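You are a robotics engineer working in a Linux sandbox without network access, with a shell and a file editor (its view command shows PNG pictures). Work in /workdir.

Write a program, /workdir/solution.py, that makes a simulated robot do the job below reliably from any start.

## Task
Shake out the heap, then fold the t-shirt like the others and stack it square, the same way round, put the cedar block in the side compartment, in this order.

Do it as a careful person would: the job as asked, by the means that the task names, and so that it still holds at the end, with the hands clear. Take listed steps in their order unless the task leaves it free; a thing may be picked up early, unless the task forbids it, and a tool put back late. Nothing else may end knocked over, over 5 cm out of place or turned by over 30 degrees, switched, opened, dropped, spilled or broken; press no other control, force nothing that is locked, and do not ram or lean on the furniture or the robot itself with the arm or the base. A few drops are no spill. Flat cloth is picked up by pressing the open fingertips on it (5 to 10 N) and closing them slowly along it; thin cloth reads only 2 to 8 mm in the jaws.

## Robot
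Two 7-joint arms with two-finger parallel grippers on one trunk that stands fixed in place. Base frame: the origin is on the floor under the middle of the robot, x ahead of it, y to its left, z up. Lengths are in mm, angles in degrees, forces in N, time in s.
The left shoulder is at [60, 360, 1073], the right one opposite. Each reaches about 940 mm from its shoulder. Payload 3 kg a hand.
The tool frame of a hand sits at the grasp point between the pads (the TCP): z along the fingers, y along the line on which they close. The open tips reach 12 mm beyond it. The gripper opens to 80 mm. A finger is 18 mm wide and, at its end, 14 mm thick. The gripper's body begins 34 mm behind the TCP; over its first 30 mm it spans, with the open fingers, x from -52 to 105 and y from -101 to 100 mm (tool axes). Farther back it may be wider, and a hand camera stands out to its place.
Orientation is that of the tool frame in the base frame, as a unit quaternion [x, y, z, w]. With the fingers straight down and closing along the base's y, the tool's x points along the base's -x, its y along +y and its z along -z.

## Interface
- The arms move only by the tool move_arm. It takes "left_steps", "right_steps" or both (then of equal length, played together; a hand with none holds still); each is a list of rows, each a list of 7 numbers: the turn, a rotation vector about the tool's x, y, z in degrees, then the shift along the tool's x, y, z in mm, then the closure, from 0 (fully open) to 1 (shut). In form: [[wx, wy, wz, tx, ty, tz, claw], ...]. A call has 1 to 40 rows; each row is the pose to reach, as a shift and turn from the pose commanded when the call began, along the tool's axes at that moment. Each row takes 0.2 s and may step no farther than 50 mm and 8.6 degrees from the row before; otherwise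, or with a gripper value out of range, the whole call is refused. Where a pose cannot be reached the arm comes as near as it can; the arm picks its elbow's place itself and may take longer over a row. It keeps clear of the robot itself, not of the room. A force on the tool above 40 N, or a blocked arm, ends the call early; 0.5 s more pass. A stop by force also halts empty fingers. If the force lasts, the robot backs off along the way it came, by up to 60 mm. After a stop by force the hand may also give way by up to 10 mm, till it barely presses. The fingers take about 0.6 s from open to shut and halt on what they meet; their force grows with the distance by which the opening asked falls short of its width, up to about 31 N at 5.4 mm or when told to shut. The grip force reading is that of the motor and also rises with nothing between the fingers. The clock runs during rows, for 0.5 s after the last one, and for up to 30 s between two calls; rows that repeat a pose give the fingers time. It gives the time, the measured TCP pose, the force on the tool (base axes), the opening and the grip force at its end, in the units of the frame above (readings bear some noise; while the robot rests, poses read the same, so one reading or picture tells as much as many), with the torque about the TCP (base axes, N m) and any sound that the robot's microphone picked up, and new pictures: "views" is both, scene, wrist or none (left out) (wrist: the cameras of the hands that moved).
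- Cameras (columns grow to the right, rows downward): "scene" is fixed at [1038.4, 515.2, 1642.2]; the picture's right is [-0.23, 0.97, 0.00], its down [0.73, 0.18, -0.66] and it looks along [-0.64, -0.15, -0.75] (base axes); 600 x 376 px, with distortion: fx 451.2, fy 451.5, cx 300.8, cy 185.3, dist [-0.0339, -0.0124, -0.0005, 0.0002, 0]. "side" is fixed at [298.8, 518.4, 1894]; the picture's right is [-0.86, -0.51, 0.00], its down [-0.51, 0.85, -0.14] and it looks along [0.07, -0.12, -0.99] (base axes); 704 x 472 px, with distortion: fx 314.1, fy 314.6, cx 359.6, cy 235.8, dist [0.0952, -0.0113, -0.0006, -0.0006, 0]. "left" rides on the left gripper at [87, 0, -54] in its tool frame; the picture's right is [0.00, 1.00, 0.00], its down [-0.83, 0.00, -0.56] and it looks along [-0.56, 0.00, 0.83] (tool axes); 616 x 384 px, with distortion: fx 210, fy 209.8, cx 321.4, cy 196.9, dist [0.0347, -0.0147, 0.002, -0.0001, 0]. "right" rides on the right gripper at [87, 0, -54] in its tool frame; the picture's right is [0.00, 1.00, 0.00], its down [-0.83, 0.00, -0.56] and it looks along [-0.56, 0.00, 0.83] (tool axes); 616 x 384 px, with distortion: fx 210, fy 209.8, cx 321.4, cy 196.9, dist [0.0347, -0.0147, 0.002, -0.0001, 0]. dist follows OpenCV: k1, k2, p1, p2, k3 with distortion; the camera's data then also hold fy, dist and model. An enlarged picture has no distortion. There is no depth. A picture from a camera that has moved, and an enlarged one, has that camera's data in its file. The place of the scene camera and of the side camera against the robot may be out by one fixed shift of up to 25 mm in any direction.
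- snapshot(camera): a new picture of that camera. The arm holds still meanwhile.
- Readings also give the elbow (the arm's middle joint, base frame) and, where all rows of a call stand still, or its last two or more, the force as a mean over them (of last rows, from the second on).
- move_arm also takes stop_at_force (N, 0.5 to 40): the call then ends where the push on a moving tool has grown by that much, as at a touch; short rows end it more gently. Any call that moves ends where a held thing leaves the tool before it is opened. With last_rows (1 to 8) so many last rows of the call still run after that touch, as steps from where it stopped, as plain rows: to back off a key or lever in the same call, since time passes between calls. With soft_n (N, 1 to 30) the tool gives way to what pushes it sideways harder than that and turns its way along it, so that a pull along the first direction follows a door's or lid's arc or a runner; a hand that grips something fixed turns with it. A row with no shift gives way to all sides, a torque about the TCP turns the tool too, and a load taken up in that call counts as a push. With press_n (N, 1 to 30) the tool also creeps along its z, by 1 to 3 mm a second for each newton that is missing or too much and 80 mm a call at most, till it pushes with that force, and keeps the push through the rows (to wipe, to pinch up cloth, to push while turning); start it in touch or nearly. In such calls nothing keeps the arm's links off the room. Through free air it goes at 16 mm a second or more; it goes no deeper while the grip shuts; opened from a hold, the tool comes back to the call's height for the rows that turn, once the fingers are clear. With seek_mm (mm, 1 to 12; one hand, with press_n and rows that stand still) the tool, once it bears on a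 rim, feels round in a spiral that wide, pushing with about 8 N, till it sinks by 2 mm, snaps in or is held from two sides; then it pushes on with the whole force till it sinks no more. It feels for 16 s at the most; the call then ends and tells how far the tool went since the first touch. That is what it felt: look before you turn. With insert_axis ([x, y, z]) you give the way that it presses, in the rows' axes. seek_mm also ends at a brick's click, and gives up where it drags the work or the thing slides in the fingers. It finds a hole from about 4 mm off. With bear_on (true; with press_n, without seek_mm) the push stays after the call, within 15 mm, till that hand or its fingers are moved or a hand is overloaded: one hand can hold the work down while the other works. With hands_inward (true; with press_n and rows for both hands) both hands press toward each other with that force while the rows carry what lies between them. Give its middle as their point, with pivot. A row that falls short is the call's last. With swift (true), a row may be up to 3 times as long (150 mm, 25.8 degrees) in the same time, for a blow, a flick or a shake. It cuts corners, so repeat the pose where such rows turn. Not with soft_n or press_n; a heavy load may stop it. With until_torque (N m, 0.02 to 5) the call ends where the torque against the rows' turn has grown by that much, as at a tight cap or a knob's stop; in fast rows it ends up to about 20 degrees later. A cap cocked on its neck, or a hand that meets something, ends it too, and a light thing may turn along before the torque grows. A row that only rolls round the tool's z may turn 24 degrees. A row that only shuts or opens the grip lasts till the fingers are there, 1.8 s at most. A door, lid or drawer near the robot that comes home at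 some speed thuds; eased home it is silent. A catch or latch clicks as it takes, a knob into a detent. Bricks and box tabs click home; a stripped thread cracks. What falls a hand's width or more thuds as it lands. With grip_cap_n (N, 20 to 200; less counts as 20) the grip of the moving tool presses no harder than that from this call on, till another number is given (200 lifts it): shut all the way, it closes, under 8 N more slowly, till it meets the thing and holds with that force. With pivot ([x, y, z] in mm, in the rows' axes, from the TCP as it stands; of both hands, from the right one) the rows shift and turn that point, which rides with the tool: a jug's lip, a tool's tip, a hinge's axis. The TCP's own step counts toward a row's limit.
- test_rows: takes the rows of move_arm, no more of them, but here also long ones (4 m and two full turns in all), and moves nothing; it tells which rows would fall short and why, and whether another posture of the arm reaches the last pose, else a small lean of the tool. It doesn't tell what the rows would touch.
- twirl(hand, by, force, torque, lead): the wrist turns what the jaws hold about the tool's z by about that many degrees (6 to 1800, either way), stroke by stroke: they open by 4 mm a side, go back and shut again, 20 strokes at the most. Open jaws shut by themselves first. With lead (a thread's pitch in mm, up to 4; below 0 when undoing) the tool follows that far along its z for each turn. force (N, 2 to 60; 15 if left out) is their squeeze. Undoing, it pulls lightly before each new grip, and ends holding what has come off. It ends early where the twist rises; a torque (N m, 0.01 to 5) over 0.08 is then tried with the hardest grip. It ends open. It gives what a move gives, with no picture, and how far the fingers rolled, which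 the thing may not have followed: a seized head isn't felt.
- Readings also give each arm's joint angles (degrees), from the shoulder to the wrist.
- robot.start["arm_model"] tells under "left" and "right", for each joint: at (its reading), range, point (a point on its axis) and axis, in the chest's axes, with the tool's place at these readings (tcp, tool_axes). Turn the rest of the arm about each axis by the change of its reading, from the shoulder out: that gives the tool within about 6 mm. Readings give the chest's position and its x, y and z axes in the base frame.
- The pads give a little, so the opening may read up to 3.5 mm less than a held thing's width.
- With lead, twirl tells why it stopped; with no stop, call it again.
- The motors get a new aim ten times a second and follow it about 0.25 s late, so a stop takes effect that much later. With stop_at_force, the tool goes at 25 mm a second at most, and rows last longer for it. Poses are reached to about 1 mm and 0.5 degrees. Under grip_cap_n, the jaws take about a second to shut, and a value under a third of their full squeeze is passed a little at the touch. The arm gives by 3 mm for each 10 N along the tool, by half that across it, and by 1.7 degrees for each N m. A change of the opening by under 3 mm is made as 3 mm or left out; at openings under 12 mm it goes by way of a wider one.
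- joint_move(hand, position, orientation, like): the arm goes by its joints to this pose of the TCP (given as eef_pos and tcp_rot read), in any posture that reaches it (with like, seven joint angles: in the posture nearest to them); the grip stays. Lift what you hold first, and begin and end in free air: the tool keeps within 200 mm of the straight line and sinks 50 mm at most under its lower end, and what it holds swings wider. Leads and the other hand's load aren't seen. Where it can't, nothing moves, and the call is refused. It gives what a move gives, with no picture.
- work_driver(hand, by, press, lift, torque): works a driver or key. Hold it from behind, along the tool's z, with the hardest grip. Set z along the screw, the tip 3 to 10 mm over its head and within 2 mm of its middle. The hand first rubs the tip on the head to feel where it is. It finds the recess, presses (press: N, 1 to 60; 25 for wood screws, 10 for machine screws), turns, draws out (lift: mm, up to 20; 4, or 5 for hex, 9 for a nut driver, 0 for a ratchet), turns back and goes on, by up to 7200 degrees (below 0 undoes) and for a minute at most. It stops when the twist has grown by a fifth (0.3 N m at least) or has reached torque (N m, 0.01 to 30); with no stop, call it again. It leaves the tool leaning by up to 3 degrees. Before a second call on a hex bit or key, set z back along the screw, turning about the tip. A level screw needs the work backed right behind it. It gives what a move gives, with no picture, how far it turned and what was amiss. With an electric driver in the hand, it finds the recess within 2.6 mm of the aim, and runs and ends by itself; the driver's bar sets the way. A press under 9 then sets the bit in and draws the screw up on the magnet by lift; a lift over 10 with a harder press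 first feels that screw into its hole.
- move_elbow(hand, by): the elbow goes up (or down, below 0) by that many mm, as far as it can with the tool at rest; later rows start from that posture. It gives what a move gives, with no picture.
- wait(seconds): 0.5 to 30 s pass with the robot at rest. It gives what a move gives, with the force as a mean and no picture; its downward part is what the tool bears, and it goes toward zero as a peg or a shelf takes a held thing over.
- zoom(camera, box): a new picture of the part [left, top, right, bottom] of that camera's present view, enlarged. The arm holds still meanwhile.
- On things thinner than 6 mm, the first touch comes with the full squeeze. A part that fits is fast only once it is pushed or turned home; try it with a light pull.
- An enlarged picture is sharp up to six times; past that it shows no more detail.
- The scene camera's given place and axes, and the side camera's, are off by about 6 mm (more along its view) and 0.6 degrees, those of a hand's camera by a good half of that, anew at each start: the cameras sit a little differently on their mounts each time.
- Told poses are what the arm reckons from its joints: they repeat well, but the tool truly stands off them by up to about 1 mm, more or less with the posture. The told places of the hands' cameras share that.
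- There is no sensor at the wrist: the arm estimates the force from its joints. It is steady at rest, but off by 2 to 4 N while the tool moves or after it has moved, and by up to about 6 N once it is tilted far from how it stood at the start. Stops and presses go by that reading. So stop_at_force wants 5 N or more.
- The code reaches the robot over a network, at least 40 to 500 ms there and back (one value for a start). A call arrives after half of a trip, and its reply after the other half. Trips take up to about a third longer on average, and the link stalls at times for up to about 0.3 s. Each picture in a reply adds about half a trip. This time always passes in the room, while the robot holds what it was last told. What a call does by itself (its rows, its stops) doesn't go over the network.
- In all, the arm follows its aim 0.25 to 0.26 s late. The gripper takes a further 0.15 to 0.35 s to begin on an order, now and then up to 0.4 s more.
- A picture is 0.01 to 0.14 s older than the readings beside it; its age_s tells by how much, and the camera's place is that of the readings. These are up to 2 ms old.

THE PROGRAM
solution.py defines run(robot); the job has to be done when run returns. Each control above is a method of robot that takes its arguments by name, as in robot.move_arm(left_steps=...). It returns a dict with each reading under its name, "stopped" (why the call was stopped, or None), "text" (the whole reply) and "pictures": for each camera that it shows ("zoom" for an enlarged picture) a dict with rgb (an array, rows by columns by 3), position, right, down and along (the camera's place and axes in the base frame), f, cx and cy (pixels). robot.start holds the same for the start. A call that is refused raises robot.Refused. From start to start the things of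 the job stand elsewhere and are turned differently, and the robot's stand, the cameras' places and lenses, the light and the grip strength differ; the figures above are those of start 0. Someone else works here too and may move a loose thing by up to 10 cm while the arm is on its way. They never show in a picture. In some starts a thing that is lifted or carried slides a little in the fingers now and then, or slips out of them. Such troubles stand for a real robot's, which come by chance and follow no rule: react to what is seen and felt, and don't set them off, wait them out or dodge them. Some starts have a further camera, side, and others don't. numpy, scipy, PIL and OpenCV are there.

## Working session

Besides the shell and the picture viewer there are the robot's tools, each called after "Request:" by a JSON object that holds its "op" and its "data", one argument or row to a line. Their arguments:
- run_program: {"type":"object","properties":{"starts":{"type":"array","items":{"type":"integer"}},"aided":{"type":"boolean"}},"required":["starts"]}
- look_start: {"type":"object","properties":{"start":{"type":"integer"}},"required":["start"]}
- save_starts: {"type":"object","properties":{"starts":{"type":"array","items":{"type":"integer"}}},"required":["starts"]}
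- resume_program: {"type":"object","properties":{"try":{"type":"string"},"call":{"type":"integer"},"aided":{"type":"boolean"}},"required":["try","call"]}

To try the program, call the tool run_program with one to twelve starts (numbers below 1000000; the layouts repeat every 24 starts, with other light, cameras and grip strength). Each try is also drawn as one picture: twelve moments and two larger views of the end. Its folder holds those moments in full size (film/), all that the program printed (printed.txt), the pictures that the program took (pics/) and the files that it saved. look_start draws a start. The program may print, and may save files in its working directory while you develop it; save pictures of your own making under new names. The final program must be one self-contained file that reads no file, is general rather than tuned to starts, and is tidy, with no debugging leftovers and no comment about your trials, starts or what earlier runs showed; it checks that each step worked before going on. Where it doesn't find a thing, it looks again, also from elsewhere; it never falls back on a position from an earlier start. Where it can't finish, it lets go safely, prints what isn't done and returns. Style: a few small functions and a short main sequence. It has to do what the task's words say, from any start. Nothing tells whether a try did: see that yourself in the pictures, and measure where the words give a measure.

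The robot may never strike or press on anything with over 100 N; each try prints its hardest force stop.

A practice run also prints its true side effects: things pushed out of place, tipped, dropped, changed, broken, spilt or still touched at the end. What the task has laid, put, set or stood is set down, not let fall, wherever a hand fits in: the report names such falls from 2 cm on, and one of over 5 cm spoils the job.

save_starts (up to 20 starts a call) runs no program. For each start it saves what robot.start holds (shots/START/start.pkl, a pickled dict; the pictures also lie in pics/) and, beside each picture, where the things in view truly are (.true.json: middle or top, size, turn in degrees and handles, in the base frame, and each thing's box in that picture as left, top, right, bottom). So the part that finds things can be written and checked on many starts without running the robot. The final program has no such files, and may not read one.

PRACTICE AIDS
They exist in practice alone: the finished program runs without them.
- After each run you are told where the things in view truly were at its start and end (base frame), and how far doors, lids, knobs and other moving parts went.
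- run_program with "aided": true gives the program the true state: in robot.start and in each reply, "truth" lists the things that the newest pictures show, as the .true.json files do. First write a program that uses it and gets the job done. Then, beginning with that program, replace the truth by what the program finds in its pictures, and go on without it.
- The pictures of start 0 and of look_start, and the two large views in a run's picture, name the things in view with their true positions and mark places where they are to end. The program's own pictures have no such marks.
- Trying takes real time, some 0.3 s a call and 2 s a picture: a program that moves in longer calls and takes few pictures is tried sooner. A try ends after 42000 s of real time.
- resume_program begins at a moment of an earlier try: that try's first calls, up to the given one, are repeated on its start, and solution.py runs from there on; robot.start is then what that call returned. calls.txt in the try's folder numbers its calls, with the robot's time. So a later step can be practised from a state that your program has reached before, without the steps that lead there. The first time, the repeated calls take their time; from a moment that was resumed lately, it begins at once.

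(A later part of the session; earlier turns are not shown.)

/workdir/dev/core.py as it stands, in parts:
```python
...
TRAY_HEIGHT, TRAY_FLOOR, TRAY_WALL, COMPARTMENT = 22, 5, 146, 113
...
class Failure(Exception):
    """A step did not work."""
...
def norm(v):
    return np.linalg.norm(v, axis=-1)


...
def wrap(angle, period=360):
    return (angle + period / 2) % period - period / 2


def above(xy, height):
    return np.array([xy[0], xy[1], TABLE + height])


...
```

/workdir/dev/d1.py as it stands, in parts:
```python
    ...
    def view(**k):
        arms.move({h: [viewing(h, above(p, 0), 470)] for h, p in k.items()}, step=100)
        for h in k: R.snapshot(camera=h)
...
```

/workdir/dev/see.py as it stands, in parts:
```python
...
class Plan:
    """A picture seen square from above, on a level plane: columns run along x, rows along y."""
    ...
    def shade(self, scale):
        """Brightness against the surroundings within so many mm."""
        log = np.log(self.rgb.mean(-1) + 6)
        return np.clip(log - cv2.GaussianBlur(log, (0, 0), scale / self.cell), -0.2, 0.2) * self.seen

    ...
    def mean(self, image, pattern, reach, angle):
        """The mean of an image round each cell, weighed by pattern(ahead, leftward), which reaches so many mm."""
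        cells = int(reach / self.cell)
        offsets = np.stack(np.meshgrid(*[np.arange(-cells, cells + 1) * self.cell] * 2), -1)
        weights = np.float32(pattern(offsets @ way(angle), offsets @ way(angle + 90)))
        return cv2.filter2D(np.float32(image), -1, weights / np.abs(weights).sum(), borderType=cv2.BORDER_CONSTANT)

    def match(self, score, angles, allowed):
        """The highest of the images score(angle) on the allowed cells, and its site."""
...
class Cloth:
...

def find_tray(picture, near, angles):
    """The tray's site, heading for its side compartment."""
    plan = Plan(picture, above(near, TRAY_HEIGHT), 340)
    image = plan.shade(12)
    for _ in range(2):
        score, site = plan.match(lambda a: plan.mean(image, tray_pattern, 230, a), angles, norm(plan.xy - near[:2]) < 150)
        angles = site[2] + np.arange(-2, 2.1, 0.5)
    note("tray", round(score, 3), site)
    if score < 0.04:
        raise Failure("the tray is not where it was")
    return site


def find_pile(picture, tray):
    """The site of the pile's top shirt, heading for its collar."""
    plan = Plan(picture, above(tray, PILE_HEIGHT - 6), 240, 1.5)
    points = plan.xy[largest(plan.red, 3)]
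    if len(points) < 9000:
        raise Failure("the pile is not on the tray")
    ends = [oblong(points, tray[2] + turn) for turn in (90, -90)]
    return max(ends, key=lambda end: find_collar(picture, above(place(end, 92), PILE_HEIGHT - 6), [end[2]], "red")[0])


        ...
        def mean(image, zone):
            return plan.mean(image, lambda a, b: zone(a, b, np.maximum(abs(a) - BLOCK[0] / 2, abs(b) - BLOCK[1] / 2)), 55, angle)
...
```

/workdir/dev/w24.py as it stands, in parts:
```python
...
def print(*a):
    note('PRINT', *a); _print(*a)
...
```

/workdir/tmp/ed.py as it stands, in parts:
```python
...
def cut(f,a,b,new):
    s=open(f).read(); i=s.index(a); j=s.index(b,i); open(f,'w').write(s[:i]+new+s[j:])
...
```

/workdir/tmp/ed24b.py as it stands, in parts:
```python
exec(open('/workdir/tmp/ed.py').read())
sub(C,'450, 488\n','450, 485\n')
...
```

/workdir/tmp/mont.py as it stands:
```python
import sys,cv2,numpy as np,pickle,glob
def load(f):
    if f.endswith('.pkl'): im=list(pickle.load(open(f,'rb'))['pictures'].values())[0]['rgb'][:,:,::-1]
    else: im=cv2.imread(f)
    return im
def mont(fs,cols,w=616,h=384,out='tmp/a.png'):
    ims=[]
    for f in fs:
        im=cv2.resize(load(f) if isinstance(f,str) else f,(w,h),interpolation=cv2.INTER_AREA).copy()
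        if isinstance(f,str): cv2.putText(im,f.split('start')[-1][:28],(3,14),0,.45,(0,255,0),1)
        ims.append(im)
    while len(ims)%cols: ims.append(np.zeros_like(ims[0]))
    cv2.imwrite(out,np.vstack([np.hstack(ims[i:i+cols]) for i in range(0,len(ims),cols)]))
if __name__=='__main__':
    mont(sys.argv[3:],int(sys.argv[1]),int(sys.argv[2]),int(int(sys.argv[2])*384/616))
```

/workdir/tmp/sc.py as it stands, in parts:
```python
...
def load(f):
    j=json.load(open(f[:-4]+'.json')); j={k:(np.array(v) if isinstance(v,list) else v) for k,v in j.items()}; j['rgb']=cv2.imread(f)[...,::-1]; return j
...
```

```bash
cd /workdir; sed -n 390,760p dev/job.py; cat dev/w24.py dev/dbg.py
```

```text
def grab_heap(bench):
    """Take hold of the shirt by its middle. Returns the hand, and how far the shirt will hang down from it."""
    arms, points = bench.arms, locate_shirt(bench)
    hand, level = hand_for(bench.shirt), bench.level(bench.shirt)
    point = points[np.argmin(norm(points - bench.shirt) + 5 * bench.hindrance(hand, points, level))]
    bench.check_clear(point, level)
    out = azimuth(hand, point)
    q = shifted(gripping(hand, above(point, level + 34), out + 90, out), claw=OPEN)
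    bench.withdraw(OTHER[hand])
    arms.go(hand, shifted(q, (0, 0, 100)))
    arms.move({hand: [shifted(q, (0, 0, 40))]})
    arms.move({hand: [q]}, stop_at_force=8)
    arms.grip([hand], SHUT)
    if not arms.holds(hand, 1.5):
        arms.grip([hand], PINCH)
        pinch(arms, {hand: arms[hand]})
    return hand, min(norm(points - point).max() + 95 + 2 * norm(point - bench.shirt), 470)


# ---------------------------------------------------------------- the tray

def locate_tray(bench):
    """Look where the tray stands. Returns the picture."""
    picture = bench.look(bench.tray, 250, TRAY_HEIGHT, nearest_hand(bench.home))
    bench.tray = find_tray(picture, bench.tray, bench.tray[2] + np.arange(-45, 46, 3))
    return picture


def tray_is_at(bench, site, slack=15):
    return norm(bench.tray[:2] - site[:2]) < slack and abs(wrap(bench.tray[2] - site[2])) < slack / 3


def push_tray(bench, goal):
    """Take the tray by the outer wall of its side compartment and slide it toward a site."""
    arms, hand, tray = bench.arms, nearest_hand(bench.home), bench.tray
    turn = wrap(goal[2] - tray[2])
    walls = [above(place(site, TRAY_WALL), 21) for site in (tray, goal)]
    start = gripping(hand, walls[0], tray[2], azimuth(hand, walls[0]) - 45 * SIDE[hand] - turn / 2, twist=0)
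    end = gripping(hand, walls[1], goal[2], start[3] + turn, twist=0)
    for q, site in ((start, tray), (end, goal)):
        q[4:6] -= 12 * way(site[2])
    arms.go(hand, shifted(start, (0, 0, 110)))
    arms.move({hand: [shifted(start, (0, 0, 25))]})
    if not arms.move({hand: [start]}, stop_at_force=10):
        arms.grip([hand], SHUT)
    if arms.holds(hand):
        with suppress(Failure):
            arms.move({hand: [shifted(end, claw=SHUT)]}, step=25)
        bench.tray = goal + (arms[hand] - end)[[0, 1, 3]]
    arms.let_go([hand])


def slide_tray(bench, goal):
    """Bring the tray to a site. Returns the picture that shows it there."""
    for tries_left in (3, 2, 1, 0):
        picture = locate_tray(bench)
        if tray_is_at(bench, goal):
            return picture
        if tries_left:
            push_tray(bench, goal)
    raise Failure("the tray does not go where it is pushed")


def fetch_pile(bench, fold):
    """Slide the tray to where both hands reach the pile from the strip. Returns the pile's site."""
    locate_tray(bench)
    if not tray_is_at(bench, bench.home, 30):
        bench.home = bench.tray
    picture = slide_tray(bench, best_sites(lambda tray: tray_margins(bench, tray, fold))[0])
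    return find_pile(picture, bench.tray)


# ---------------------------------------------------------------- the shirt

def take_corner(bench):
    """Take a hem corner with the right hand: the lowest tip, when the shirt hangs by its middle or by a shoulder."""
    hanger, bench.hanger = bench.hanger, None
    if bench.arms.holds("left"):
        corner = put_down(bench, "left")
    elif hanger is None:
        corner = put_down(bench, *grab_heap(bench))
    else:
        take_edge(bench, hand_for(hanger), hanger, lane=8)
        corner = put_down(bench, hand_for(hanger))
    take_edge(bench, "right", corner)


def stretch_diagonal(bench, site):
    """With a hem corner in the right hand, take the far sleeve with the left one and pull the shirt taut over a site.

    The shirt is turned so that its sleeve trails. If it comes out a little short, the sleeve lay tucked under, and it
    is trailed the other way about. If that does not help, the left hand keeps the shirt for the next try.
    """
    arms, middle, across = bench.arms, place(site, 100), site[2] + 90
    twist = arms["right"][3] - heading(bench.shirt - arms["right"][:2])
    for turn, shortest in ((60, SLEEVE_SPAN), (240, DIAGONAL)):
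        lane = trail(bench, "right", "left", 475, [(60, 460), (330, 210)], twist + turn)
        take_edge(bench, "left", site_at(lane, 50, turn=180))
        length = hang_out(arms, middle, across, 430, SLEEVE_SPAN, 510)
        if length > DIAGONAL:
            return
        carry(arms, [(middle, 520)], across, 300)
        if length <= shortest:
            arms.grip(["right"], OPEN)
            raise Failure("the hands did not get opposite corners")
        arms.grip(["left"], OPEN)


def lay_flat(bench):
    """Shake the shirt out and lay it flat: from a hem corner by way of the far sleeve to the near shoulder."""
    arms = bench.arms
    if not arms.holds("right"):
        take_corner(bench)
    bench.hanger = None
    site = plan_spread(bench, 1, 480, 200, grid((10, 120), (-110, 90)) + grid((120, 210), (-230, 220)), {"left": (40, 20)})
    stretch_diagonal(bench, site)
    lay_down(arms, site, 325, 125)
    arms.let_go(["left"])
    take_edge(bench, "left", site_at(site, 80, 20, 180), lane=8, from_neck=100)
    site = plan_spread(bench, -1, 385, 323, grid((25, 325), (-205, 200)) + grid((-15, 25), (-190, -50)),
                       {"left": (260, -190), "right": (265, 165)})
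    hang_out(arms, place(site, 160), site[2] - 90, 470, 365, 430)
    lay_down(arms, site, 345, 22)
    arms.let_go(HANDS)
    bench.shirt = place(site, 170)


def inspect_flat(bench):
    """Check that the shirt lies flat, front up. Returns the ends of the line along which its near side is to fold."""
    picture = bench.look(bench.shirt, 300, 6, "left")
    cloth = Cloth(picture, above(bench.shirt, 6), 400)
    fit, site = find_flat_shirt(picture, above(bench.shirt, 6))
    note("flat", round(fit, 2), site)
    bench.hanger = site_at(site, 165, -145)
    if fit < 0.77:
        raise Failure("the shirt does not lie flat")
    neck = cloth.neck(place(site, 205))
    neck[2] = site[2] + wrap(neck[2] - site[2]) / 2
    front_up = front_band(bench.arms.photo("left", above(place(neck, -30), 6), 110), neck) > 0.027
    bench.hanger = site_at(neck, -40, -145 if front_up else 145)
    if not front_up or abs(wrap(site[2] - 80)) > 52:
        raise Failure("the shirt lies the wrong way round")
    ahead, aside = spots_of(site, cloth.outline)
    far_corner = cloth.outline[np.argmax(-aside - 1.3 * ahead)]
    seam, hem = cloth.outline[spots_of(neck, cloth.outline)[1] > 0], cloth.outline[(ahead < -150) & (aside > 0)]
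    if not len(hem) or norm(far_corner - place(site, -200, -145)) > 50:
        raise Failure("the hem does not lie flat")
    top = seam[np.argmin(abs(norm(seam - neck[:2]) - 9 - STRIP_WIDTH / 2))]
    bottom = hem[np.argmin(abs(norm(hem - far_corner) - 139 - STRIP_WIDTH / 2) + 3 * np.maximum(42 - bench.depth(hem), 0))]
    note("neck", neck, far_corner, round(norm(bottom - far_corner)), spot_of(site, bottom), bench.depth(bottom[None]))
    return {"left": cloth.inside(top, 32), "right": cloth.inside(bottom, 32) + 30 * way(site[2])}


def fold_sides(bench, ends, strip):
    """Lift the flat shirt along a line beside the collar, and lay it down with both sides folded under."""
    arms, along = bench.arms, heading(ends["left"] - ends["right"])
    turn = wrap(strip[2] - along)
    poses = {h: gripping(h, above(ends[h], 24), along + 90, azimuth(h, ends[h]) - 45 * SIDE[h] - turn / 2) for h in HANDS}
    pinch(arms, {**poses, "right": shifted(poses["right"], claw=BROAD)}, thickness=2.85)
    bench.hanger = None
    length = hang_out(arms, place(strip, 16), strip[2], 440, 368, 405)
    stops = [(315 - 1.5 * STRIP_WIDTH, 345)] * 3 + [(-20 - STRIP_WIDTH / 2, STRIP_WIDTH + 10), (STRIP_WIDTH / 2 - 5, 20)]
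    carry(arms, [(place(strip, 16, aside), height) for aside, height in stops], strip[2], length - 15, step=30)
    arms.let_go(HANDS)
    bench.shirt, bench.hanger = strip[:2], site_at(strip, 186, -55, -45)


def inspect_strip(bench, strip):
    """Check that the strip is even, with the collar in its middle. Returns the site of its last fold."""
    cloth = Cloth(bench.look(place(strip, 25), 250, 12), above(strip, 12), 330)
    site = oblong(cloth.points[spots_of(strip, cloth.points)[0] > -45], strip[2])
    neck = cloth.neck(place(site, spots_of(site, cloth.points)[0].max()))
    fold = site_at(np.array([*neck[:2], site[2]]), -FOLD_LINE)
    fold = site_at(fold, 0, cloth.edges(fold, [0]).mean())
    fold[2] += wrap(heading(neck[:2] - fold[:2]) - site[2]) / 2
    note("strip", fold, "neck", spot_of(fold, neck), round(wrap(neck[2] - fold[2])), np.round(cloth.edges(fold, range(-150, 200, 50)).T).astype(int).tolist())
    edges = cloth.edges(fold, range(0, 151, 50))
    if abs(abs(edges) - STRIP_WIDTH / 2).max() > 18 or np.ptp(edges, axis=1).max() > 188 or abs(spot_of(fold, neck)[1]) > 18:
        raise Failure("the sides are not folded evenly")
    return fold


def fold_onto_pile(bench, fold, pile):
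    """Lift the strip by its middle, all layers together, and lay it on the pile with the hem half underneath."""
    arms, top = bench.arms, PILE_HEIGHT + FOLD_LINE
    fold, across = site_at(fold, 0, turn=LIFT_SKEW), pile[2] + 90 + LIFT_SKEW
    pinch(arms, {h: shifted(gripping(h, above(place(fold, 0, SIDE[h] * LIFT_GAP / 2), 30), fold[2], fold[2] - 90 * SIDE[h],
                                     10, range(LIFT_TILT, 24, 3)), claw=WIDE) for h in HANDS}, thickness=4, elbow_out=30)
    bench.hanger = None
    here, now, gap = held_line(arms)
    first, last = (place(pile, ahead, -4) for ahead in LAYING)
    carry(arms, [(here, 100)], now, gap + 3, tilt=LIFT_TILT, step=25)
    carry(arms, [(here, top + 30)], now, gap + 3, tilt=LIFT_TILT, step=30)
    carry(arms, [(first, top + 25)] * 3, across, gap + 3, tilt=LIFT_TILT, step=30)
    carry(arms, [(first, top + 5)] * 2 + [(last, PILE_HEIGHT + 30)], across, gap + 3, TRAY_HEIGHT, LIFT_TILT, step=25)
    arms.let_go(HANDS)
    bench.shirt = pile[:2]


def inspect_stack(bench, pile):
    """Check the folded shirt's size and edges against the pile's, and that its collar shows in the middle."""
    level = PILE_HEIGHT + 14
    cloth = Cloth(bench.look(pile, 190, level), above(pile, level), 260)
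    low, high = np.percentile(spots_of(pile, cloth.points), (0, 100), 1)
    misfit = np.abs([high - low - FOLDED_SIZE, high - FOLDED_SIZE / 2, low + FOLDED_SIZE / 2]).max()
    bulge = abs(np.median(cloth.edges(pile, range(-90, 91, 15)), 0) - (low[1], high[1])).max()
    note("stack", low, high, high - low, "misfit", round(misfit), "bulge", round(bulge), np.round(cloth.edges(pile, range(-90, 91, 45)).T).astype(int).tolist())
    collar = spot_of(pile, cloth.neck(place(pile, FOLDED_SIZE[0] / 2)))[1]
    note("collar", round(collar))
    if misfit > 24 or bulge > 18 or abs(collar) > 22:
        raise Failure("the folded shirt does not sit square on the pile")


def tidy_up(bench, keep_hold=False):
    """Free the hands and put the tray back. One hand may keep its hold on the shirt for the next try."""
    arms, tray_out = bench.arms, not tray_is_at(bench, bench.home)
    holder = next((h for h in reversed(HANDS) if arms.holds(h) and arms[h][2] > TABLE + 90), None)
    for hand in HANDS:
        if hand != holder and arms.claw[hand] != OPEN:
            arms.let_go([hand])
    if holder and (tray_out or not keep_hold):
        put_down(bench, holder)
    if tray_out:
        stacked = bench.level(bench.shirt) > PILE_HEIGHT
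        slide_tray(bench, bench.home)
        if stacked:
            bench.shirt, bench.hanger = bench.pile(bench.tray)[:2], site_at(bench.pile(bench.tray), 70, -55, -45)


def stack_shirt(bench):
    """Shake out, fold and stack the shirt, and begin again from how it lies whenever a check fails."""
    strip = plan_strip(bench)
    for tries_left in reversed(range(14)):
        try:
            tidy_up(bench, keep_hold=True)
            lay_flat(bench)
            fold_sides(bench, inspect_flat(bench), strip)
            fold = inspect_strip(bench, strip)
            pile = fetch_pile(bench, fold)
            fold_onto_pile(bench, fold, pile)
            return inspect_stack(bench, pile)
        except Failure as failure:
            note("AGAIN", failure, traceback.format_exc().splitlines()[-6:-1:2])
            if not tries_left or bench.arms.reply["time"] > PATIENCE_S:
                raise
            print(f"Beginning the shirt again: {failure}.")


# ---------------------------------------------------------------- the block

def locate_block(bench, hand, height, yaw=None):
    """The block's site from one look at where it was."""
    near = above(bench.block, BLOCK[2])
    bench.arms.go(hand, viewing(hand, near, height, yaw))
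    plan = Plan(bench.arms.photo(hand, near, 0.5 * height), near, 0.6 * height, 1.5)
    score, site = find_block(plan, bench.depth(plan.xy) > 0, range(0, 180, 3))
    note("block", round(score, 2), site)
    if score < 0.3:
        raise Failure("the block is not where it was")
    return site


def block_poses(hand, block, goal, floor):
    """Poses that take the block by its ends and set it down, leaning alike: away from the right of the goal site."""
    for tilt in (-18, 18):
        with suppress(Failure):
            yaw = goal[2] + 90 * np.sign(tilt)
            end = gripping(hand, above(goal, floor + 17), goal[2], yaw, 0, [tilt])
            start = gripping(hand, above(block, 19), block[2], end[3], 0, [tilt])
            if abs(wrap(end[3] - yaw)) < 1:
                return shifted(start, claw=OPEN), shifted(end, claw=SHUT)
    raise Failure("the block is out of reach")


def move_block(bench, hand, goal, floor):
    """Carry the block to a site. Two looks from opposite sides cancel the camera's error."""
    arms = bench.arms
    yaw = block_poses(hand, bench.block, goal, floor)[0][3]
    opposite = min(yaw - 180, yaw + 180, key=lambda y: abs(feasible_yaw(hand, bench.block, y) - y))
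    first, second = (locate_block(bench, hand, 210, y) for y in (opposite, yaw))
    if norm(first[:2] - second[:2]) > 20:
        raise Failure("the block has moved")
    bench.block = second + np.array([*(first - second)[:2], wrap(first[2] - second[2], 180)]) / 2
    start, end = block_poses(hand, bench.block, goal, floor)
    arms.move({hand: [shifted(start, (0, 0, 70)), shifted(start, (0, 0, 20))]})
    if arms.move({hand: [start]}, stop_at_force=7):
        raise Failure("a finger came down on the block")
    arms.grip([hand], SHUT)
    if abs(arms.opening(hand) - BLOCK[0]) > 5:
        raise Failure("the block is not between the fingers")
    arms.move({hand: [shifted(start, (0, 0, 42), SHUT), shifted(end, (0, 0, 44 - floor)), shifted(end, (0, 0, 28))]})
    arms.move({hand: [end]}, stop_at_force=6)
    if arms[hand][2] > end[2] + 9:
        raise Failure("the block met something on its way down")


def block_route(bench):
    """The hand, goal and floor height for the block's next move: into the compartment, or else nearer to it."""
    goal = min((site_at(bench.tray, COMPARTMENT + 3, aside, 90) for aside in (-60, 60)), key=lambda site: norm(site[:2]))
    for hand in sorted(HANDS, key=lambda h: radius(h, goal)):
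        with suppress(Failure):
            block_poses(hand, bench.block, goal, TRAY_FLOOR)
            return hand, goal, TRAY_FLOOR
    goal = best_sites(lambda site: [bench.room(site[..., :2]) - 60, bench.depth(site[..., :2]) - 50,
                                    *(reach(h, site[..., :2], 760) for h in HANDS)])[0]
    hand = nearest_hand(bench.block)
    return hand, np.array([*goal[:2], azimuth(hand, goal) + 90]), 0


def stow_block(bench):
    """Move the block until a look shows it in the side compartment."""
    arms, play = bench.arms, 10
    for _ in range(14):
        hand, goal, floor = block_route(bench)
        bench.withdraw(OTHER[hand])
        before = bench.block
        try:
            bench.block = locate_block(bench, hand, 320)
        except Failure:
            bench.look_round()
            bench.block = bench.likeliest_block()
            continue
        if (abs(spot_of(bench.tray, bench.block) - (COMPARTMENT, 0)) < (play, 115)).all():
            return
        if norm(bench.block[:2] - before[:2]) < 30:
            try:
                move_block(bench, hand, goal, floor)
                play = 18
            except Failure as failure:
                print(f"Beginning the block again: {failure}.")
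                play = 10
            if arms.claw[hand] == SHUT:
                bench.block = np.array([*arms[hand][:2], arms[hand][3] + 90])
            arms.grip([hand], OPEN)
    raise Failure("it would not go in")


# ---------------------------------------------------------------- the job

def clear_hands(bench):
    bench.arms.grip(HANDS, OPEN)
    for hand in HANDS:
        bench.withdraw(hand)


def run(robot):
    try:
        bench = study_table(Arms(robot))
    except Exception as failure:
        print(f"Nothing is done: {failure}.")
        return
    for step, undone in ((stack_shirt, "The t-shirt is not folded and stacked neatly"),
                         (tidy_up, "The tray is not back in its place"),
                         (stow_block, "The cedar block is not in the side compartment"),
                         (clear_hands, "The hands are not clear")):
        try:
            step(bench)
        except Exception as failure:
            note("END", traceback.format_exc()[-500:])
            print(f"{undone}: {failure}.")


PATIENCE_S = 850
STOP_S = 450
TRIAL = {"on": False, "forced": False}
_run = run
_print = print
_inspect_stack = inspect_stack
_inspect_flat = inspect_flat
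class Halt(BaseException):
    pass
def inspect_stack(bench, pile):
    _inspect_stack(bench, pile)
    note('STACK OK', bench.arms.reply['time'])
    _print('STACK OK', bench.arms.reply['time'])
def inspect_flat(bench):
    ends = _inspect_flat(bench)
    if TRIAL["on"] and not TRIAL["forced"] and START % 24 not in (0, 3) and bench.arms.reply['time'] < 200:
        TRIAL["forced"] = True
        raise Failure('forced')
    return ends
_call = Arms.call
def call(self, control, **arguments):
    if TRIAL["on"] and self.reply['time'] > STOP_S:
        raise Halt()
    return _call(self, control, **arguments)
Arms.call = call
def print(*a):
    note('PRINT', *a); _print(*a)
def run(robot):
    TRIAL["on"] = bool(robot.start.get("truth"))
    try:
        _run(Spy(robot))
    except Halt:
        note('HALT')
    except Exception:
        note('CRASH', traceback.format_exc()); _print(traceback.format_exc()[-600:])


# ---------------------------------------------------------------- development aids
import os, pickle, time, traceback
np.set_printoptions(precision=1, suppress=True, linewidth=200)
LOG = open('log.txt', 'a')
def note(*a):
    LOG.write(' '.join(str(x) for x in a).replace('np.float32','').replace('np.float64','').replace('array','') + '\n'); LOG.flush()
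try: START = int(os.getcwd().split('start')[-1].split('_')[0])
except ValueError: START = -1
FILM = True
class Spy:
    def __init__(s, robot):
        s.r = robot; s.start = robot.start; s.Refused = robot.Refused; s.n = 0; s.truth = {}; s.t0 = time.time()
    def __getattr__(s, name):
        def call(**k):
            s.n += 1
            rows = k.get('left_steps') or k.get('right_steps') or []
            if name == 'move_arm' and FILM and len(rows) > 2 and 'press_n' not in k and any(k.get(h + '_steps', [[0]])[0][-1] == 1 for h in HANDS): k['views'] = 'scene'
            r = getattr(s.r, name)(**k)
            for t in r.get('truth') or []: s.truth[t['name']] = t
            if r.get('pictures'):
                if 'views' not in k: pickle.dump({k2: v for k2, v in r.items()}, open(f'{s.n:03d}_{k.get("camera", "m")}{"z" if name == "zoom" else ""}.pkl', 'wb'))
                t = next((t for t in r.get('truth') or [] if t['name'] == 'yellow t-shirt'), None)
                note(f'  #{s.n} {name} {k.get("camera")}', *([np.int32(t['own_corners']).tolist(), np.int32(t['neck']), t['lies_open'], t['top_z']] if t else []))
            if 'left_eef_pos' in r:
                rows = len(k.get('left_steps') or k.get('right_steps') or [])
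                note(f'  #{s.n} t={r["time"]} ({time.time() - s.t0:.0f}) {rows or name}', *[f'{h[0].upper()}{np.round(r[h + "_eef_pos"]).astype(int)} F{np.round(r[h + "_ft_force"]).astype(int)} o{r[h + "_opening"]} j{np.round(r[h + "_joint angles"]).astype(int)}' for h in HANDS if h + '_steps' in k or k.get('hand') == h], (r['stopped'] or '')[:110], *[l[:160] for l in r['text'].splitlines() if 'short' in l or 'thud' in l or 'sound' in l])
            return r
        return call
```

```bash
cd /workdir; ls runs | tail -14; d=runs/024_start231; ls $d | grep -v pkl; ls $d/pics | head -12; ls $d/pics | wc -l; head -c 1500 $d/calls.txt; echo; cat $d/printed.txt; cat $d/pics/$(ls $d/pics | grep json | head -1) | head -c 800; ls $d/film
```

```text
023_start206
023_start207
024_start216
024_start217
024_start218
024_start219
024_start220
024_start221
024_start224
024_start227
024_start228
024_start230
024_start231
024_start239
calls.txt
film
film.png
log.txt
pics
printed.txt
solution.py
000_left.json
000_left.png
000_right.json
000_right.png
000_scene.json
000_scene.png
000_side.json
000_side.png
001_left.json
001_left.png
002_right.json
002_right.png
158
1 0.1 s snapshot
2 0.3 s snapshot
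3 1.9 s move_arm
4 3.6 s move_arm
5 4.4 s move_arm
6 4.5 s snapshot
7 4.7 s snapshot
8 6.7 s move_arm
9 6.8 s snapshot
10 7.0 s snapshot
11 9.7 s move_arm
12 9.8 s snapshot
13 9.9 s snapshot
14 10.5 s zoom
15 21.6 s move_arm
16 21.7 s zoom
17 23.5 s move_arm
18 24.5 s move_arm
19 26.7 s move_arm
20 29.9 s move_arm
21 33.5 s move_arm
22 36.2 s move_arm
23 39.5 s move_arm
24 43.0 s move_arm
25 44.6 s move_arm
26 46.6 s move_arm
27 48.6 s move_arm
28 48.7 s zoom
29 51.1 s move_arm
30 53.7 s move_arm
31 57.5 s move_arm
32 61.9 s move_arm
33 64.5 s move_arm
34 69.6 s move_arm
35 73.1 s move_arm
36 74.8 s move_arm
37 74.8 s zoom
38 77.1 s move_arm
39 79.0 s move_arm
40 87.0 s move_arm
41 89.7 s move_arm
42 92.6 s move_arm
43 95.7 s move_arm
44 96.5 s move_arm
45 99.1 s move_arm
46 102.8 s move_arm
47 104.0 s move_arm
48 105.9 s move_arm
49 107.6 s move_arm
50 107.7 s zoom
51 109.9 s move_arm
52 111.9 s move_arm
53 117.7 s move_arm
54 121.6 s move_arm
55 123.5 s move_arm
56 126.3 s move_arm
57 127.1 s move_arm
58 130.0 s move_arm
59 135.5 s move_arm
60 136.7 s move_arm
61 138.7 s move_arm
62 140.8 s move_arm
63 142.5 s move_arm
64 142.6 s zoom
65 143.3 s zoom
66 144.8 s move_arm
67 144.9 s zoom
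68 146.6 s move_arm
69 148.6 s move_arm
70 151.8 s move_arm
71 155.5 s move_arm
72 158.1 s move_arm
73 162.0 s move_arm
74 167.0 s move_arm
75 168.3 s move_arm
76 170.2 s move_arm
77 172.2 s move_arm
78 173.8 s move_arm
79 173.9 s zoom
80 176.3 s joint_move
8
Beginning the shirt again: forced.
STACK OK 388.1
{"position": [533.8, 2.4, 1108.1], "right": [-0.0013, 1.0, -0.0015], "down": [0.8272, 0.0019, 0.5619], "along": [0.5619, -0.0005, -0.8272], "f": 210.0, "cx": 321.4, "cy": 196.9, "fy": 209.8, "dist": [0.0347, -0.0147, 0.002, -0.0001, 0], "model": "radial", "age_s": 0.038}00_0s.png
01_49s.png
02_79s.png
03_122s.png
04_155s.png
05_198s.png
06_239s.png
07_300s.png
08_314s.png
09_367s.png
10_378s.png
11_445s.png
```

```bash
cd /workdir; cat tmp/lib.py; cat tmp/ty.py; cat tmp/ed.py; cat build.sh
```

```text
import sys,re,glob,pickle,os; sys.path[:0]=['/workdir','/workdir/tmp']; os.chdir('/workdir')
exec(open('dev/core.py').read()); exec(open('dev/see.py').read())
np.set_printoptions(precision=1, suppress=True, linewidth=200)
def note(*a): pass
from mont import mont
def shots(run,key,back,starts=None):
    for d in sorted(glob.glob(f'runs/{run}_start*')):
        n=int(d.split('start')[1])
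        if starts and n not in starts: continue
        z=[]
        for l in open(d+'/log.txt'):
            m=re.match(r'  #(\d+) (zoom|snapshot)',l)
            if m: z.append(int(m[1]))
            if l.startswith(key):
                r=pickle.load(open(glob.glob(f'{d}/{z[-back]:03d}_*.pkl')[0],'rb'))
                t=next((t for t in r.get('truth') or [] if t['name']=='yellow t-shirt'),None)
                yield f'{n}/{z[-back]}',list(r['pictures'].values())[0],t,l
class View:
    def __init__(s,pic,c,half,w,name=''):
        s.p=Plan(pic,c,half,2*half/w); s.im=np.ascontiguousarray(np.uint8(s.p.rgb[...,::-1]*s.p.seen[...,None])[::-1,::-1].swapaxes(0,1)[...].swapaxes(0,1).swapaxes(0,1)); s.w=s.im.shape[0]
        cv2.putText(s.im,name,(3,14),0,.5,(0,255,0),1)
    def px(s,q): a=(np.array(q)[...,:2]-s.p.xy[0,0])/s.p.cell; return np.int32(np.round(s.w-1-a[...,::-1]))
    def dot(s,q,col=(255,0,0),r=4): cv2.circle(s.im,s.px(q),r,col,1)
    def line(s,q,col=(255,0,0),closed=False): cv2.polylines(s.im,[s.px(q)],closed,col,1)
    def text(s,t,y=30): cv2.putText(s.im,t,(3,y),0,.45,(255,255,255),1)
    def truth(s,t):
        for q in t['own_corners']+[t['neck']]: s.dot(q,(255,255,255),3)
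from lib import *
for run in sys.argv[1:]:
  for d in sorted(glob.glob(f'runs/{run}_start*')):
    f=glob.glob(f'{d}/01[2-6]_*z.pkl')[0]
    R=pickle.load(open(f,'rb')); pic=list(R['pictures'].values())[0]
    t=next(t for t in R['truth'] if t['name']=='linen tray'); c=np.array(t['centre'])
    out=[]
    for dz in range(-24,25,4):
        plan=Plan(pic,above(c,22+dz),260); image=plan.shade(12)
        s,site=plan.match(lambda a: plan.mean(image,tray_pattern,230,a),t['yaw']+np.arange(-1,1.1,.5),norm(plan.xy-c[:2])<25)
        out.append((s,dz,site))
    s,dz,site=max(out,key=lambda o:o[0])
    print(d[5:], 'best dz',dz,'score %.3f'%s,'at0 %.3f'%out[6][0],'err',np.round(site[:2]-c[:2]),'err0',np.round(out[6][2][:2]-c[:2]),'camz',round(pic['position'][2]),'f',pic['f'])
def sub(f,a,b,n=1):
    s=open(f).read(); assert s.count(a)==n,(f,a,s.count(a)); open(f,'w').write(s.replace(a,b))
def cut(f,a,b,new):
    s=open(f).read(); i=s.index(a); j=s.index(b,i); open(f,'w').write(s[:i]+new+s[j:])
C,S,J='/workdir/dev/core.py','/workdir/dev/see.py','/workdir/dev/job.py'
cd /workdir; cat dev/core.py dev/see.py dev/dbg.py dev/job.py $1 > solution.py
```

```bash
cd /workdir; python3 - <<'E'
exec(open('/workdir/tmp/ed.py').read())
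cut(S,'def find_tray(','def find_pile(','''def find_tray(picture, near, angles):
    """The tray's site, heading for its side compartment. The camera may sit a little off along its view."""
    shifts = (-12, 0, 12)
    for _ in range(2):
        fits = []
        for shift in shifts:
            plan = Plan(dict(picture, position=picture["position"] + shift * np.array(picture["along"])),
                        above(near, TRAY_HEIGHT), 340)
            image, allowed = plan.shade(12), norm(plan.xy - near[:2]) < 150
            fits.append((*plan.match(lambda a: plan.mean(image, tray_pattern, 230, a), angles, allowed), shift))
        score, site, shift = max(fits, key=lambda fit: fit[0])
        shifts, angles = shift + np.array([-4, 0, 4]), site[2] + np.arange(-2, 2.1, 0.5)
    note("tray", round(score, 3), site, shift)
    if score < 0.06:
        raise Failure("the tray is not where it was")
    return site


''')
E
cat > tmp/ty2.py <<'E'
from lib import *
import time
last=[]
def note(*a): last[:]=a
for run in sys.argv[1:]:
  for d in sorted(glob.glob(f'runs/{run}_start*')):
    z=None; k=0
    for l in open(d+'/log.txt'):
        m=re.match(r'  #(\d+) (zoom|snapshot)',l)
        if m: z=int(m[1])
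        if l.startswith('tray'):
            R=pickle.load(open(glob.glob(f'{d}/{z:03d}_*.pkl')[0],'rb')); pic=list(R['pictures'].values())[0]
            t=next((t for t in R['truth'] if t['name']=='linen tray'),None)
            if t is None: print(d,z,'no truth'); continue
            c=np.array(t['centre']); t0=time.time()
            try: site=find_tray(pic,c[:2]+(20,-15),range(0,360,3) if k==0 else t['yaw']+1+np.arange(-45,46,3))
            except Failure: site=last[2]
            print(d[5:],z,'score',last[1],'shift',last[3],'err',np.round(site[:2]-c[:2]),round(wrap(site[2]-t['yaw']),1),'old',l.split()[1],'%.1fs'%(time.time()-t0)); k+=1
E
cd tmp; python3 ty2.py 024 023 2>&1 | tail -90
```

```text
Traceback (most recent call last):
  File "/workdir/tmp/ty2.py", line 18, in <module>
    print(d[5:],z,'score',last[1],'shift',last[3],'err',np.round(site[:2]-c[:2]),round(wrap(site[2]-t['yaw']),1),'old',l.split()[1],'%.1fs'%(time.time()-t0)); k+=1
                          ~~~~^^^
IndexError: list index out of range
```

```bash
cd /workdir; grep -n "AGAIN\|PRINT\|END\|site" runs/024_start219/log.txt | cut -c1-260 | head -40; grep -n "other arm" runs/024_start219/log.txt | cut -c1-330 | head -12; cat dev/kin.py | head -60; cat tmp/k1.py
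```

```text
18:site [ 626.3  156.8   44.   339.9  531.  -100.3] [  3 -11  22 116 197 228  28 179 123   3 134 222 231 249 154  28   0  26  -3  26]
25:site [603.8 231.5 -45. ] [179  34   0  20  44   8 305]
44:site [354.3 674.  -11.8] [159  23  46  27 164  89 224]
45:site [691.5 187.8 -62.6] [ 64  76 121  75  60  86 435 196]
81:site [555.2 625.7 187. ] [ 64 -34  54  -5  16  94 206 -19 -17]
132:site [ 339.   529.4 -101.2] [  4 134 223 232 245 148  25  -3  26   0  25]
178:AGAIN an arm could not get where it was to go ['  File "solution.py", line 862, in carry', '    ~~~~~~~~~^^^^^^^^^^^^^^^^^^', '    raise Failure("an arm could not get where it was to go")']
179:PRINT Beginning the shirt again: an arm could not get where it was to go.
195:AGAIN an arm could not get where it was to go ['  File "solution.py", line 296, in go', '    ~~~~~~~~~^^^^^^^^^^^^^^^^^^^^^^^^^^^^^^^^^^^^^^^^^^^^', '    raise Failure("an arm could not get where it was to go")']
196:PRINT Beginning the shirt again: an arm could not get where it was to go.
203:AGAIN an arm could not get where it was to go ['  File "solution.py", line 296, in go', '    ~~~~~~~~~^^^^^^^^^^^^^^^^^^^^^^^^^^^^^^^^^^^^^^^^^^^^', '    raise Failure("an arm could not get where it was to go")']
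204:PRINT Beginning the shirt again: an arm could not get where it was to go.
211:AGAIN an arm could not get where it was to go ['  File "solution.py", line 296, in go', '    ~~~~~~~~~^^^^^^^^^^^^^^^^^^^^^^^^^^^^^^^^^^^^^^^^^^^^', '    raise Failure("an arm could not get where it was to go")']
212:PRINT Beginning the shirt again: an arm could not get where it was to go.
219:AGAIN an arm could not get where it was to go ['  File "solution.py", line 296, in go', '    ~~~~~~~~~^^^^^^^^^^^^^^^^^^^^^^^^^^^^^^^^^^^^^^^^^^^^', '    raise Failure("an arm could not get where it was to go")']
220:PRINT Beginning the shirt again: an arm could not get where it was to go.
227:AGAIN an arm could not get where it was to go ['  File "solution.py", line 296, in go', '    ~~~~~~~~~^^^^^^^^^^^^^^^^^^^^^^^^^^^^^^^^^^^^^^^^^^^^', '    raise Failure("an arm could not get where it was to go")']
228:PRINT Beginning the shirt again: an arm could not get where it was to go.
235:AGAIN an arm could not get where it was to go ['  File "solution.py", line 296, in go', '    ~~~~~~~~~^^^^^^^^^^^^^^^^^^^^^^^^^^^^^^^^^^^^^^^^^^^^', '    raise Failure("an arm could not get where it was to go")']
236:PRINT Beginning the shirt again: an arm could not get where it was to go.
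243:AGAIN an arm could not get where it was to go ['  File "solution.py", line 296, in go', '    ~~~~~~~~~^^^^^^^^^^^^^^^^^^^^^^^^^^^^^^^^^^^^^^^^^^^^', '    raise Failure("an arm could not get where it was to go")']
244:PRINT Beginning the shirt again: an arm could not get where it was to go.
251:AGAIN an arm could not get where it was to go ['  File "solution.py", line 296, in go', '    ~~~~~~~~~^^^^^^^^^^^^^^^^^^^^^^^^^^^^^^^^^^^^^^^^^^^^', '    raise Failure("an arm could not get where it was to go")']
252:PRINT Beginning the shirt again: an arm could not get where it was to go.
259:AGAIN an arm could not get where it was to go ['  File "solution.py", line 296, in go', '    ~~~~~~~~~^^^^^^^^^^^^^^^^^^^^^^^^^^^^^^^^^^^^^^^^^^^^', '    raise Failure("an arm could not get where it was to go")']
260:PRINT Beginning the shirt again: an arm could not get where it was to go.
267:AGAIN an arm could not get where it was to go ['  File "solution.py", line 296, in go', '    ~~~~~~~~~^^^^^^^^^^^^^^^^^^^^^^^^^^^^^^^^^^^^^^^^^^^^', '    raise Failure("an arm could not get where it was to go")']
268:PRINT Beginning the shirt again: an arm could not get where it was to go.
275:AGAIN an arm could not get where it was to go ['  File "solution.py", line 296, in go', '    ~~~~~~~~~^^^^^^^^^^^^^^^^^^^^^^^^^^^^^^^^^^^^^^^^^^^^', '    raise Failure("an arm could not get where it was to go")']
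276:PRINT Beginning the shirt again: an arm could not get where it was to go.
283:AGAIN an arm could not get where it was to go ['  File "solution.py", line 296, in go', '    ~~~~~~~~~^^^^^^^^^^^^^^^^^^^^^^^^^^^^^^^^^^^^^^^^^^^^', '    raise Failure("an arm could not get where it was to go")']
284:PRINT Beginning the shirt again: an arm could not get where it was to go.
291:AGAIN an arm could not get where it was to go ['  File "solution.py", line 296, in go', '    ~~~~~~~~~^^^^^^^^^^^^^^^^^^^^^^^^^^^^^^^^^^^^^^^^^^^^', '    raise Failure("an arm could not get where it was to go")']
292:END    self.withdraw(OTHER[hand])
304:PRINT The t-shirt is not folded and stacked neatly: an arm could not get where it was to go.
311:END    self.withdraw(OTHER[hand])
323:PRINT The tray is not back in its place: an arm could not get where it was to go.
330:END  "solution.py", line 1274, in stow_block
343:PRINT The cedar block is not in the side compartment: an arm could not get where it was to go.
107:  #71 t=188.7 (4278) 6 L[238 789 930] F[ 1  1 -2] o40.0 j[-60  -1  -8 144   0  38  41] R[362 395 920] F[0 3 0] o58.0 j[ 76  49 -12  74  33  41 -51] stopped in row 2 (left hand): the arm was blocked (arm near the other arm); the commanded pose is now the meas
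172:  #120 t=320.8 (6861) 15 L[263 626 856] F[ 1 -1  2] o6.4 j[ -49   -5   -5  161   11   34 -164] R[253 518 864] F[0 0 2] o6.4 j[ 61  78  34  46 -54  24  21]  right hand out of reach, approached as far as the arm can: row 15 (row 15: the arm would meet the other arm; short by 12.0 mm and 1.0 degrees)
173:  #121 t=321.8 (6920) 1 L[264 626 856] F[ 1 -1  2] o6.4 j[ -49   -5   -5  161   10   33 -164] R[253 518 865] F[0 0 2] o6.4 j[ 61  78  34  46 -54  24  21]  right hand out of reach, approached as far as the arm can: row 1 (row 1: the arm would meet the other arm; short by 12.0 mm and 1.0 degrees)
174:  #122 t=322.8 (6972) 1 L[262 626 856] F[ 1 -1  2] o6.4 j[ -49   -5   -5  162   10   34 -164] R[252 518 864] F[1 0 1] o6.4 j[ 61  78  34  46 -54  24  21]  right hand out of reach, approached as far as the arm can: row 1 (row 1: the arm would meet the other arm; short by 12.0 mm and 1.0 degrees)
175:  #123 t=323.8 (7025) 1 L[263 626 856] F[ 1 -1  2] o6.4 j[ -49   -5   -5  162   10   33 -164] R[252 518 864] F[1 1 0] o6.4 j[ 61  78  34  46 -54  24  21]  right hand out of reach, approached as far as the arm can: row 1 (row 1: the arm would meet the other arm; short by 11.0 mm and 1.0 degrees)
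176:  #124 t=324.8 (7078) 1 L[263 625 856] F[ 0 -1  2] o6.4 j[ -49   -5   -5  162   10   33 -164] R[252 518 864] F[1 0 1] o6.4 j[ 61  78  34  46 -54  24  21]  right hand out of reach, approached as far as the arm can: row 1 (row 1: the arm would meet the other arm; short by 12.0 mm and 1.0 degrees)
177:  #125 t=325.7 (7128) 1 L[263 626 856] F[ 1 -2  2] o6.4 j[ -49   -5   -5  162   10   33 -164] R[252 518 864] F[1 1 1] o6.4 j[ 61  78  34  46 -54  24  21]  right hand out of reach, approached as far as the arm can: row 1 (row 1: the arm would meet the other arm; short by 12.0 mm and 1.0 degrees)
183:  #129 t=340.4 (7643) 4 R[252 515 869] F[1 0 0] o24.4 j[ 60  76  34  49 -54  23  23]  right hand out of reach, approached as far as the arm can: row 1 (row 1: the arm would meet the other arm; short by 23.0 mm and 0.0 degrees)
184:  #131 t=341.6 (7682) 4 R[252 515 869] F[1 0 0] o24.4 j[ 60  76  34  49 -54  23  23]  right hand out of reach, approached as far as the arm can: row 1 (row 1: the arm would meet the other arm; short by 26.0 mm and 0.0 degrees)
185:  #132 t=342.6 (7714) 4 R[252 515 869] F[1 0 0] o24.4 j[ 60  76  34  49 -54  23  23]  right hand out of reach, approached as far as the arm can: row 1 (row 1: the arm would meet the other arm; short by 26.0 mm and 0.0 degrees)
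186:  #133 t=343.6 (7743) 4 R[252 515 869] F[1 0 0] o24.4 j[ 60  76  34  49 -54  23  23]  right hand out of reach, approached as far as the arm can: row 1 (row 1: the arm would meet the other arm; short by 26.0 mm and 0.0 degrees)
187:  #134 t=344.6 (7772) 4 R[252 515 869] F[1 0 0] o24.4 j[ 60  76  34  49 -54  23  23]  right hand out of reach, approached as far as the arm can: row 1 (row 1: the arm would meet the other arm; short by 26.0 mm and 0.0 degrees)
class Kin:
    def __init__(s,start,h):
        m=start['arm_model'][h]; c=np.array(start['chest position'])
        s.at=np.radians(m['at']); s.rng=np.radians(m['range']); s.pt=np.array(m['point'])+c
        s.ax=np.array([unit(a) for a in m['axis']]); s.tcp=np.array(m['tcp'])+c; s.R=np.array(m['tool_axes']).T
    def fk(s,q):
        R=np.eye(3); t=np.zeros(3); P=[];A=[]
        for a,p,d in zip(s.ax,s.pt,q-s.at):
            P.append(R@p+t); A.append(R@a)
            Q=cv2.Rodrigues(a*d)[0]; t=t+R@(p-Q@p); R=R@Q
        P=np.array(P);A=np.array(A); x=R@s.tcp+t
        return x,R@s.R,np.vstack([np.cross(A,x-P).T,A.T*200]),P
    def ik(s,p,R,q=None,it=60):
        q=s.at.copy() if q is None else q.copy()
        lo,hi=s.rng[:,0]+.03,s.rng[:,1]-.03
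        for i in range(it):
            x,Q,J,_=s.fk(q)
            e=np.r_[p-x,200*cv2.Rodrigues(R@Q.T)[0].ravel()]
            n=np.linalg.norm(e)
            if n<.5: break
            e*=min(1,80/n)
            w=np.ones(7)
            for k in range(2):
                Jw=J*w; dq=Jw.T@np.linalg.solve(Jw@Jw.T+400*np.eye(6),e)*w
                w=np.where((q+dq<lo)|(q+dq>hi),0.02,w)
            q=np.clip(q+dq,lo,hi)
        return q,n
from lib import *
exec(open('dev/kin.py').read())
st=pickle.load(open('shots/3/start.pkl','rb')); K={h:Kin(st,h) for h in HANDS}
print(st['arm_model']['left']['range'])
def pts(h,j):
    x,R,J,P=K[h].fk(np.radians(j)); return x,R,P
def chain(h,j):
    x,R,P=pts(h,j); return np.array([SHOULDER[h]-(0,0,333),SHOULDER[h],P[3],P[5],P[6],x-100*R[:,2],x])
def segd(a,b):
    A=np.linspace(a[:-1],a[1:],30).swapaxes(0,1); B=np.linspace(b[:-1],b[1:],30).swapaxes(0,1)
    return norm(A[:,None,:,None]-B[None,:,None,:]).min((2,3))
for L,R in (([-49,-5,-5,161,11,34,-164],[61,78,34,46,-54,24,21]),([-48,-24,-8,156,3,58,-158],[60,76,34,49,-54,23,23]),([-53,-11,17,130,14,68,-143],[57,66,15,47,-26,1,0]),([-60,-1,-8,144,0,38,41],[76,49,-12,74,33,41,-51])):
    a,b=chain('left',L),chain('right',R); print(np.int32(a).tolist()); print(np.int32(b).tolist()); print(np.int32(segd(a,b)))
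```

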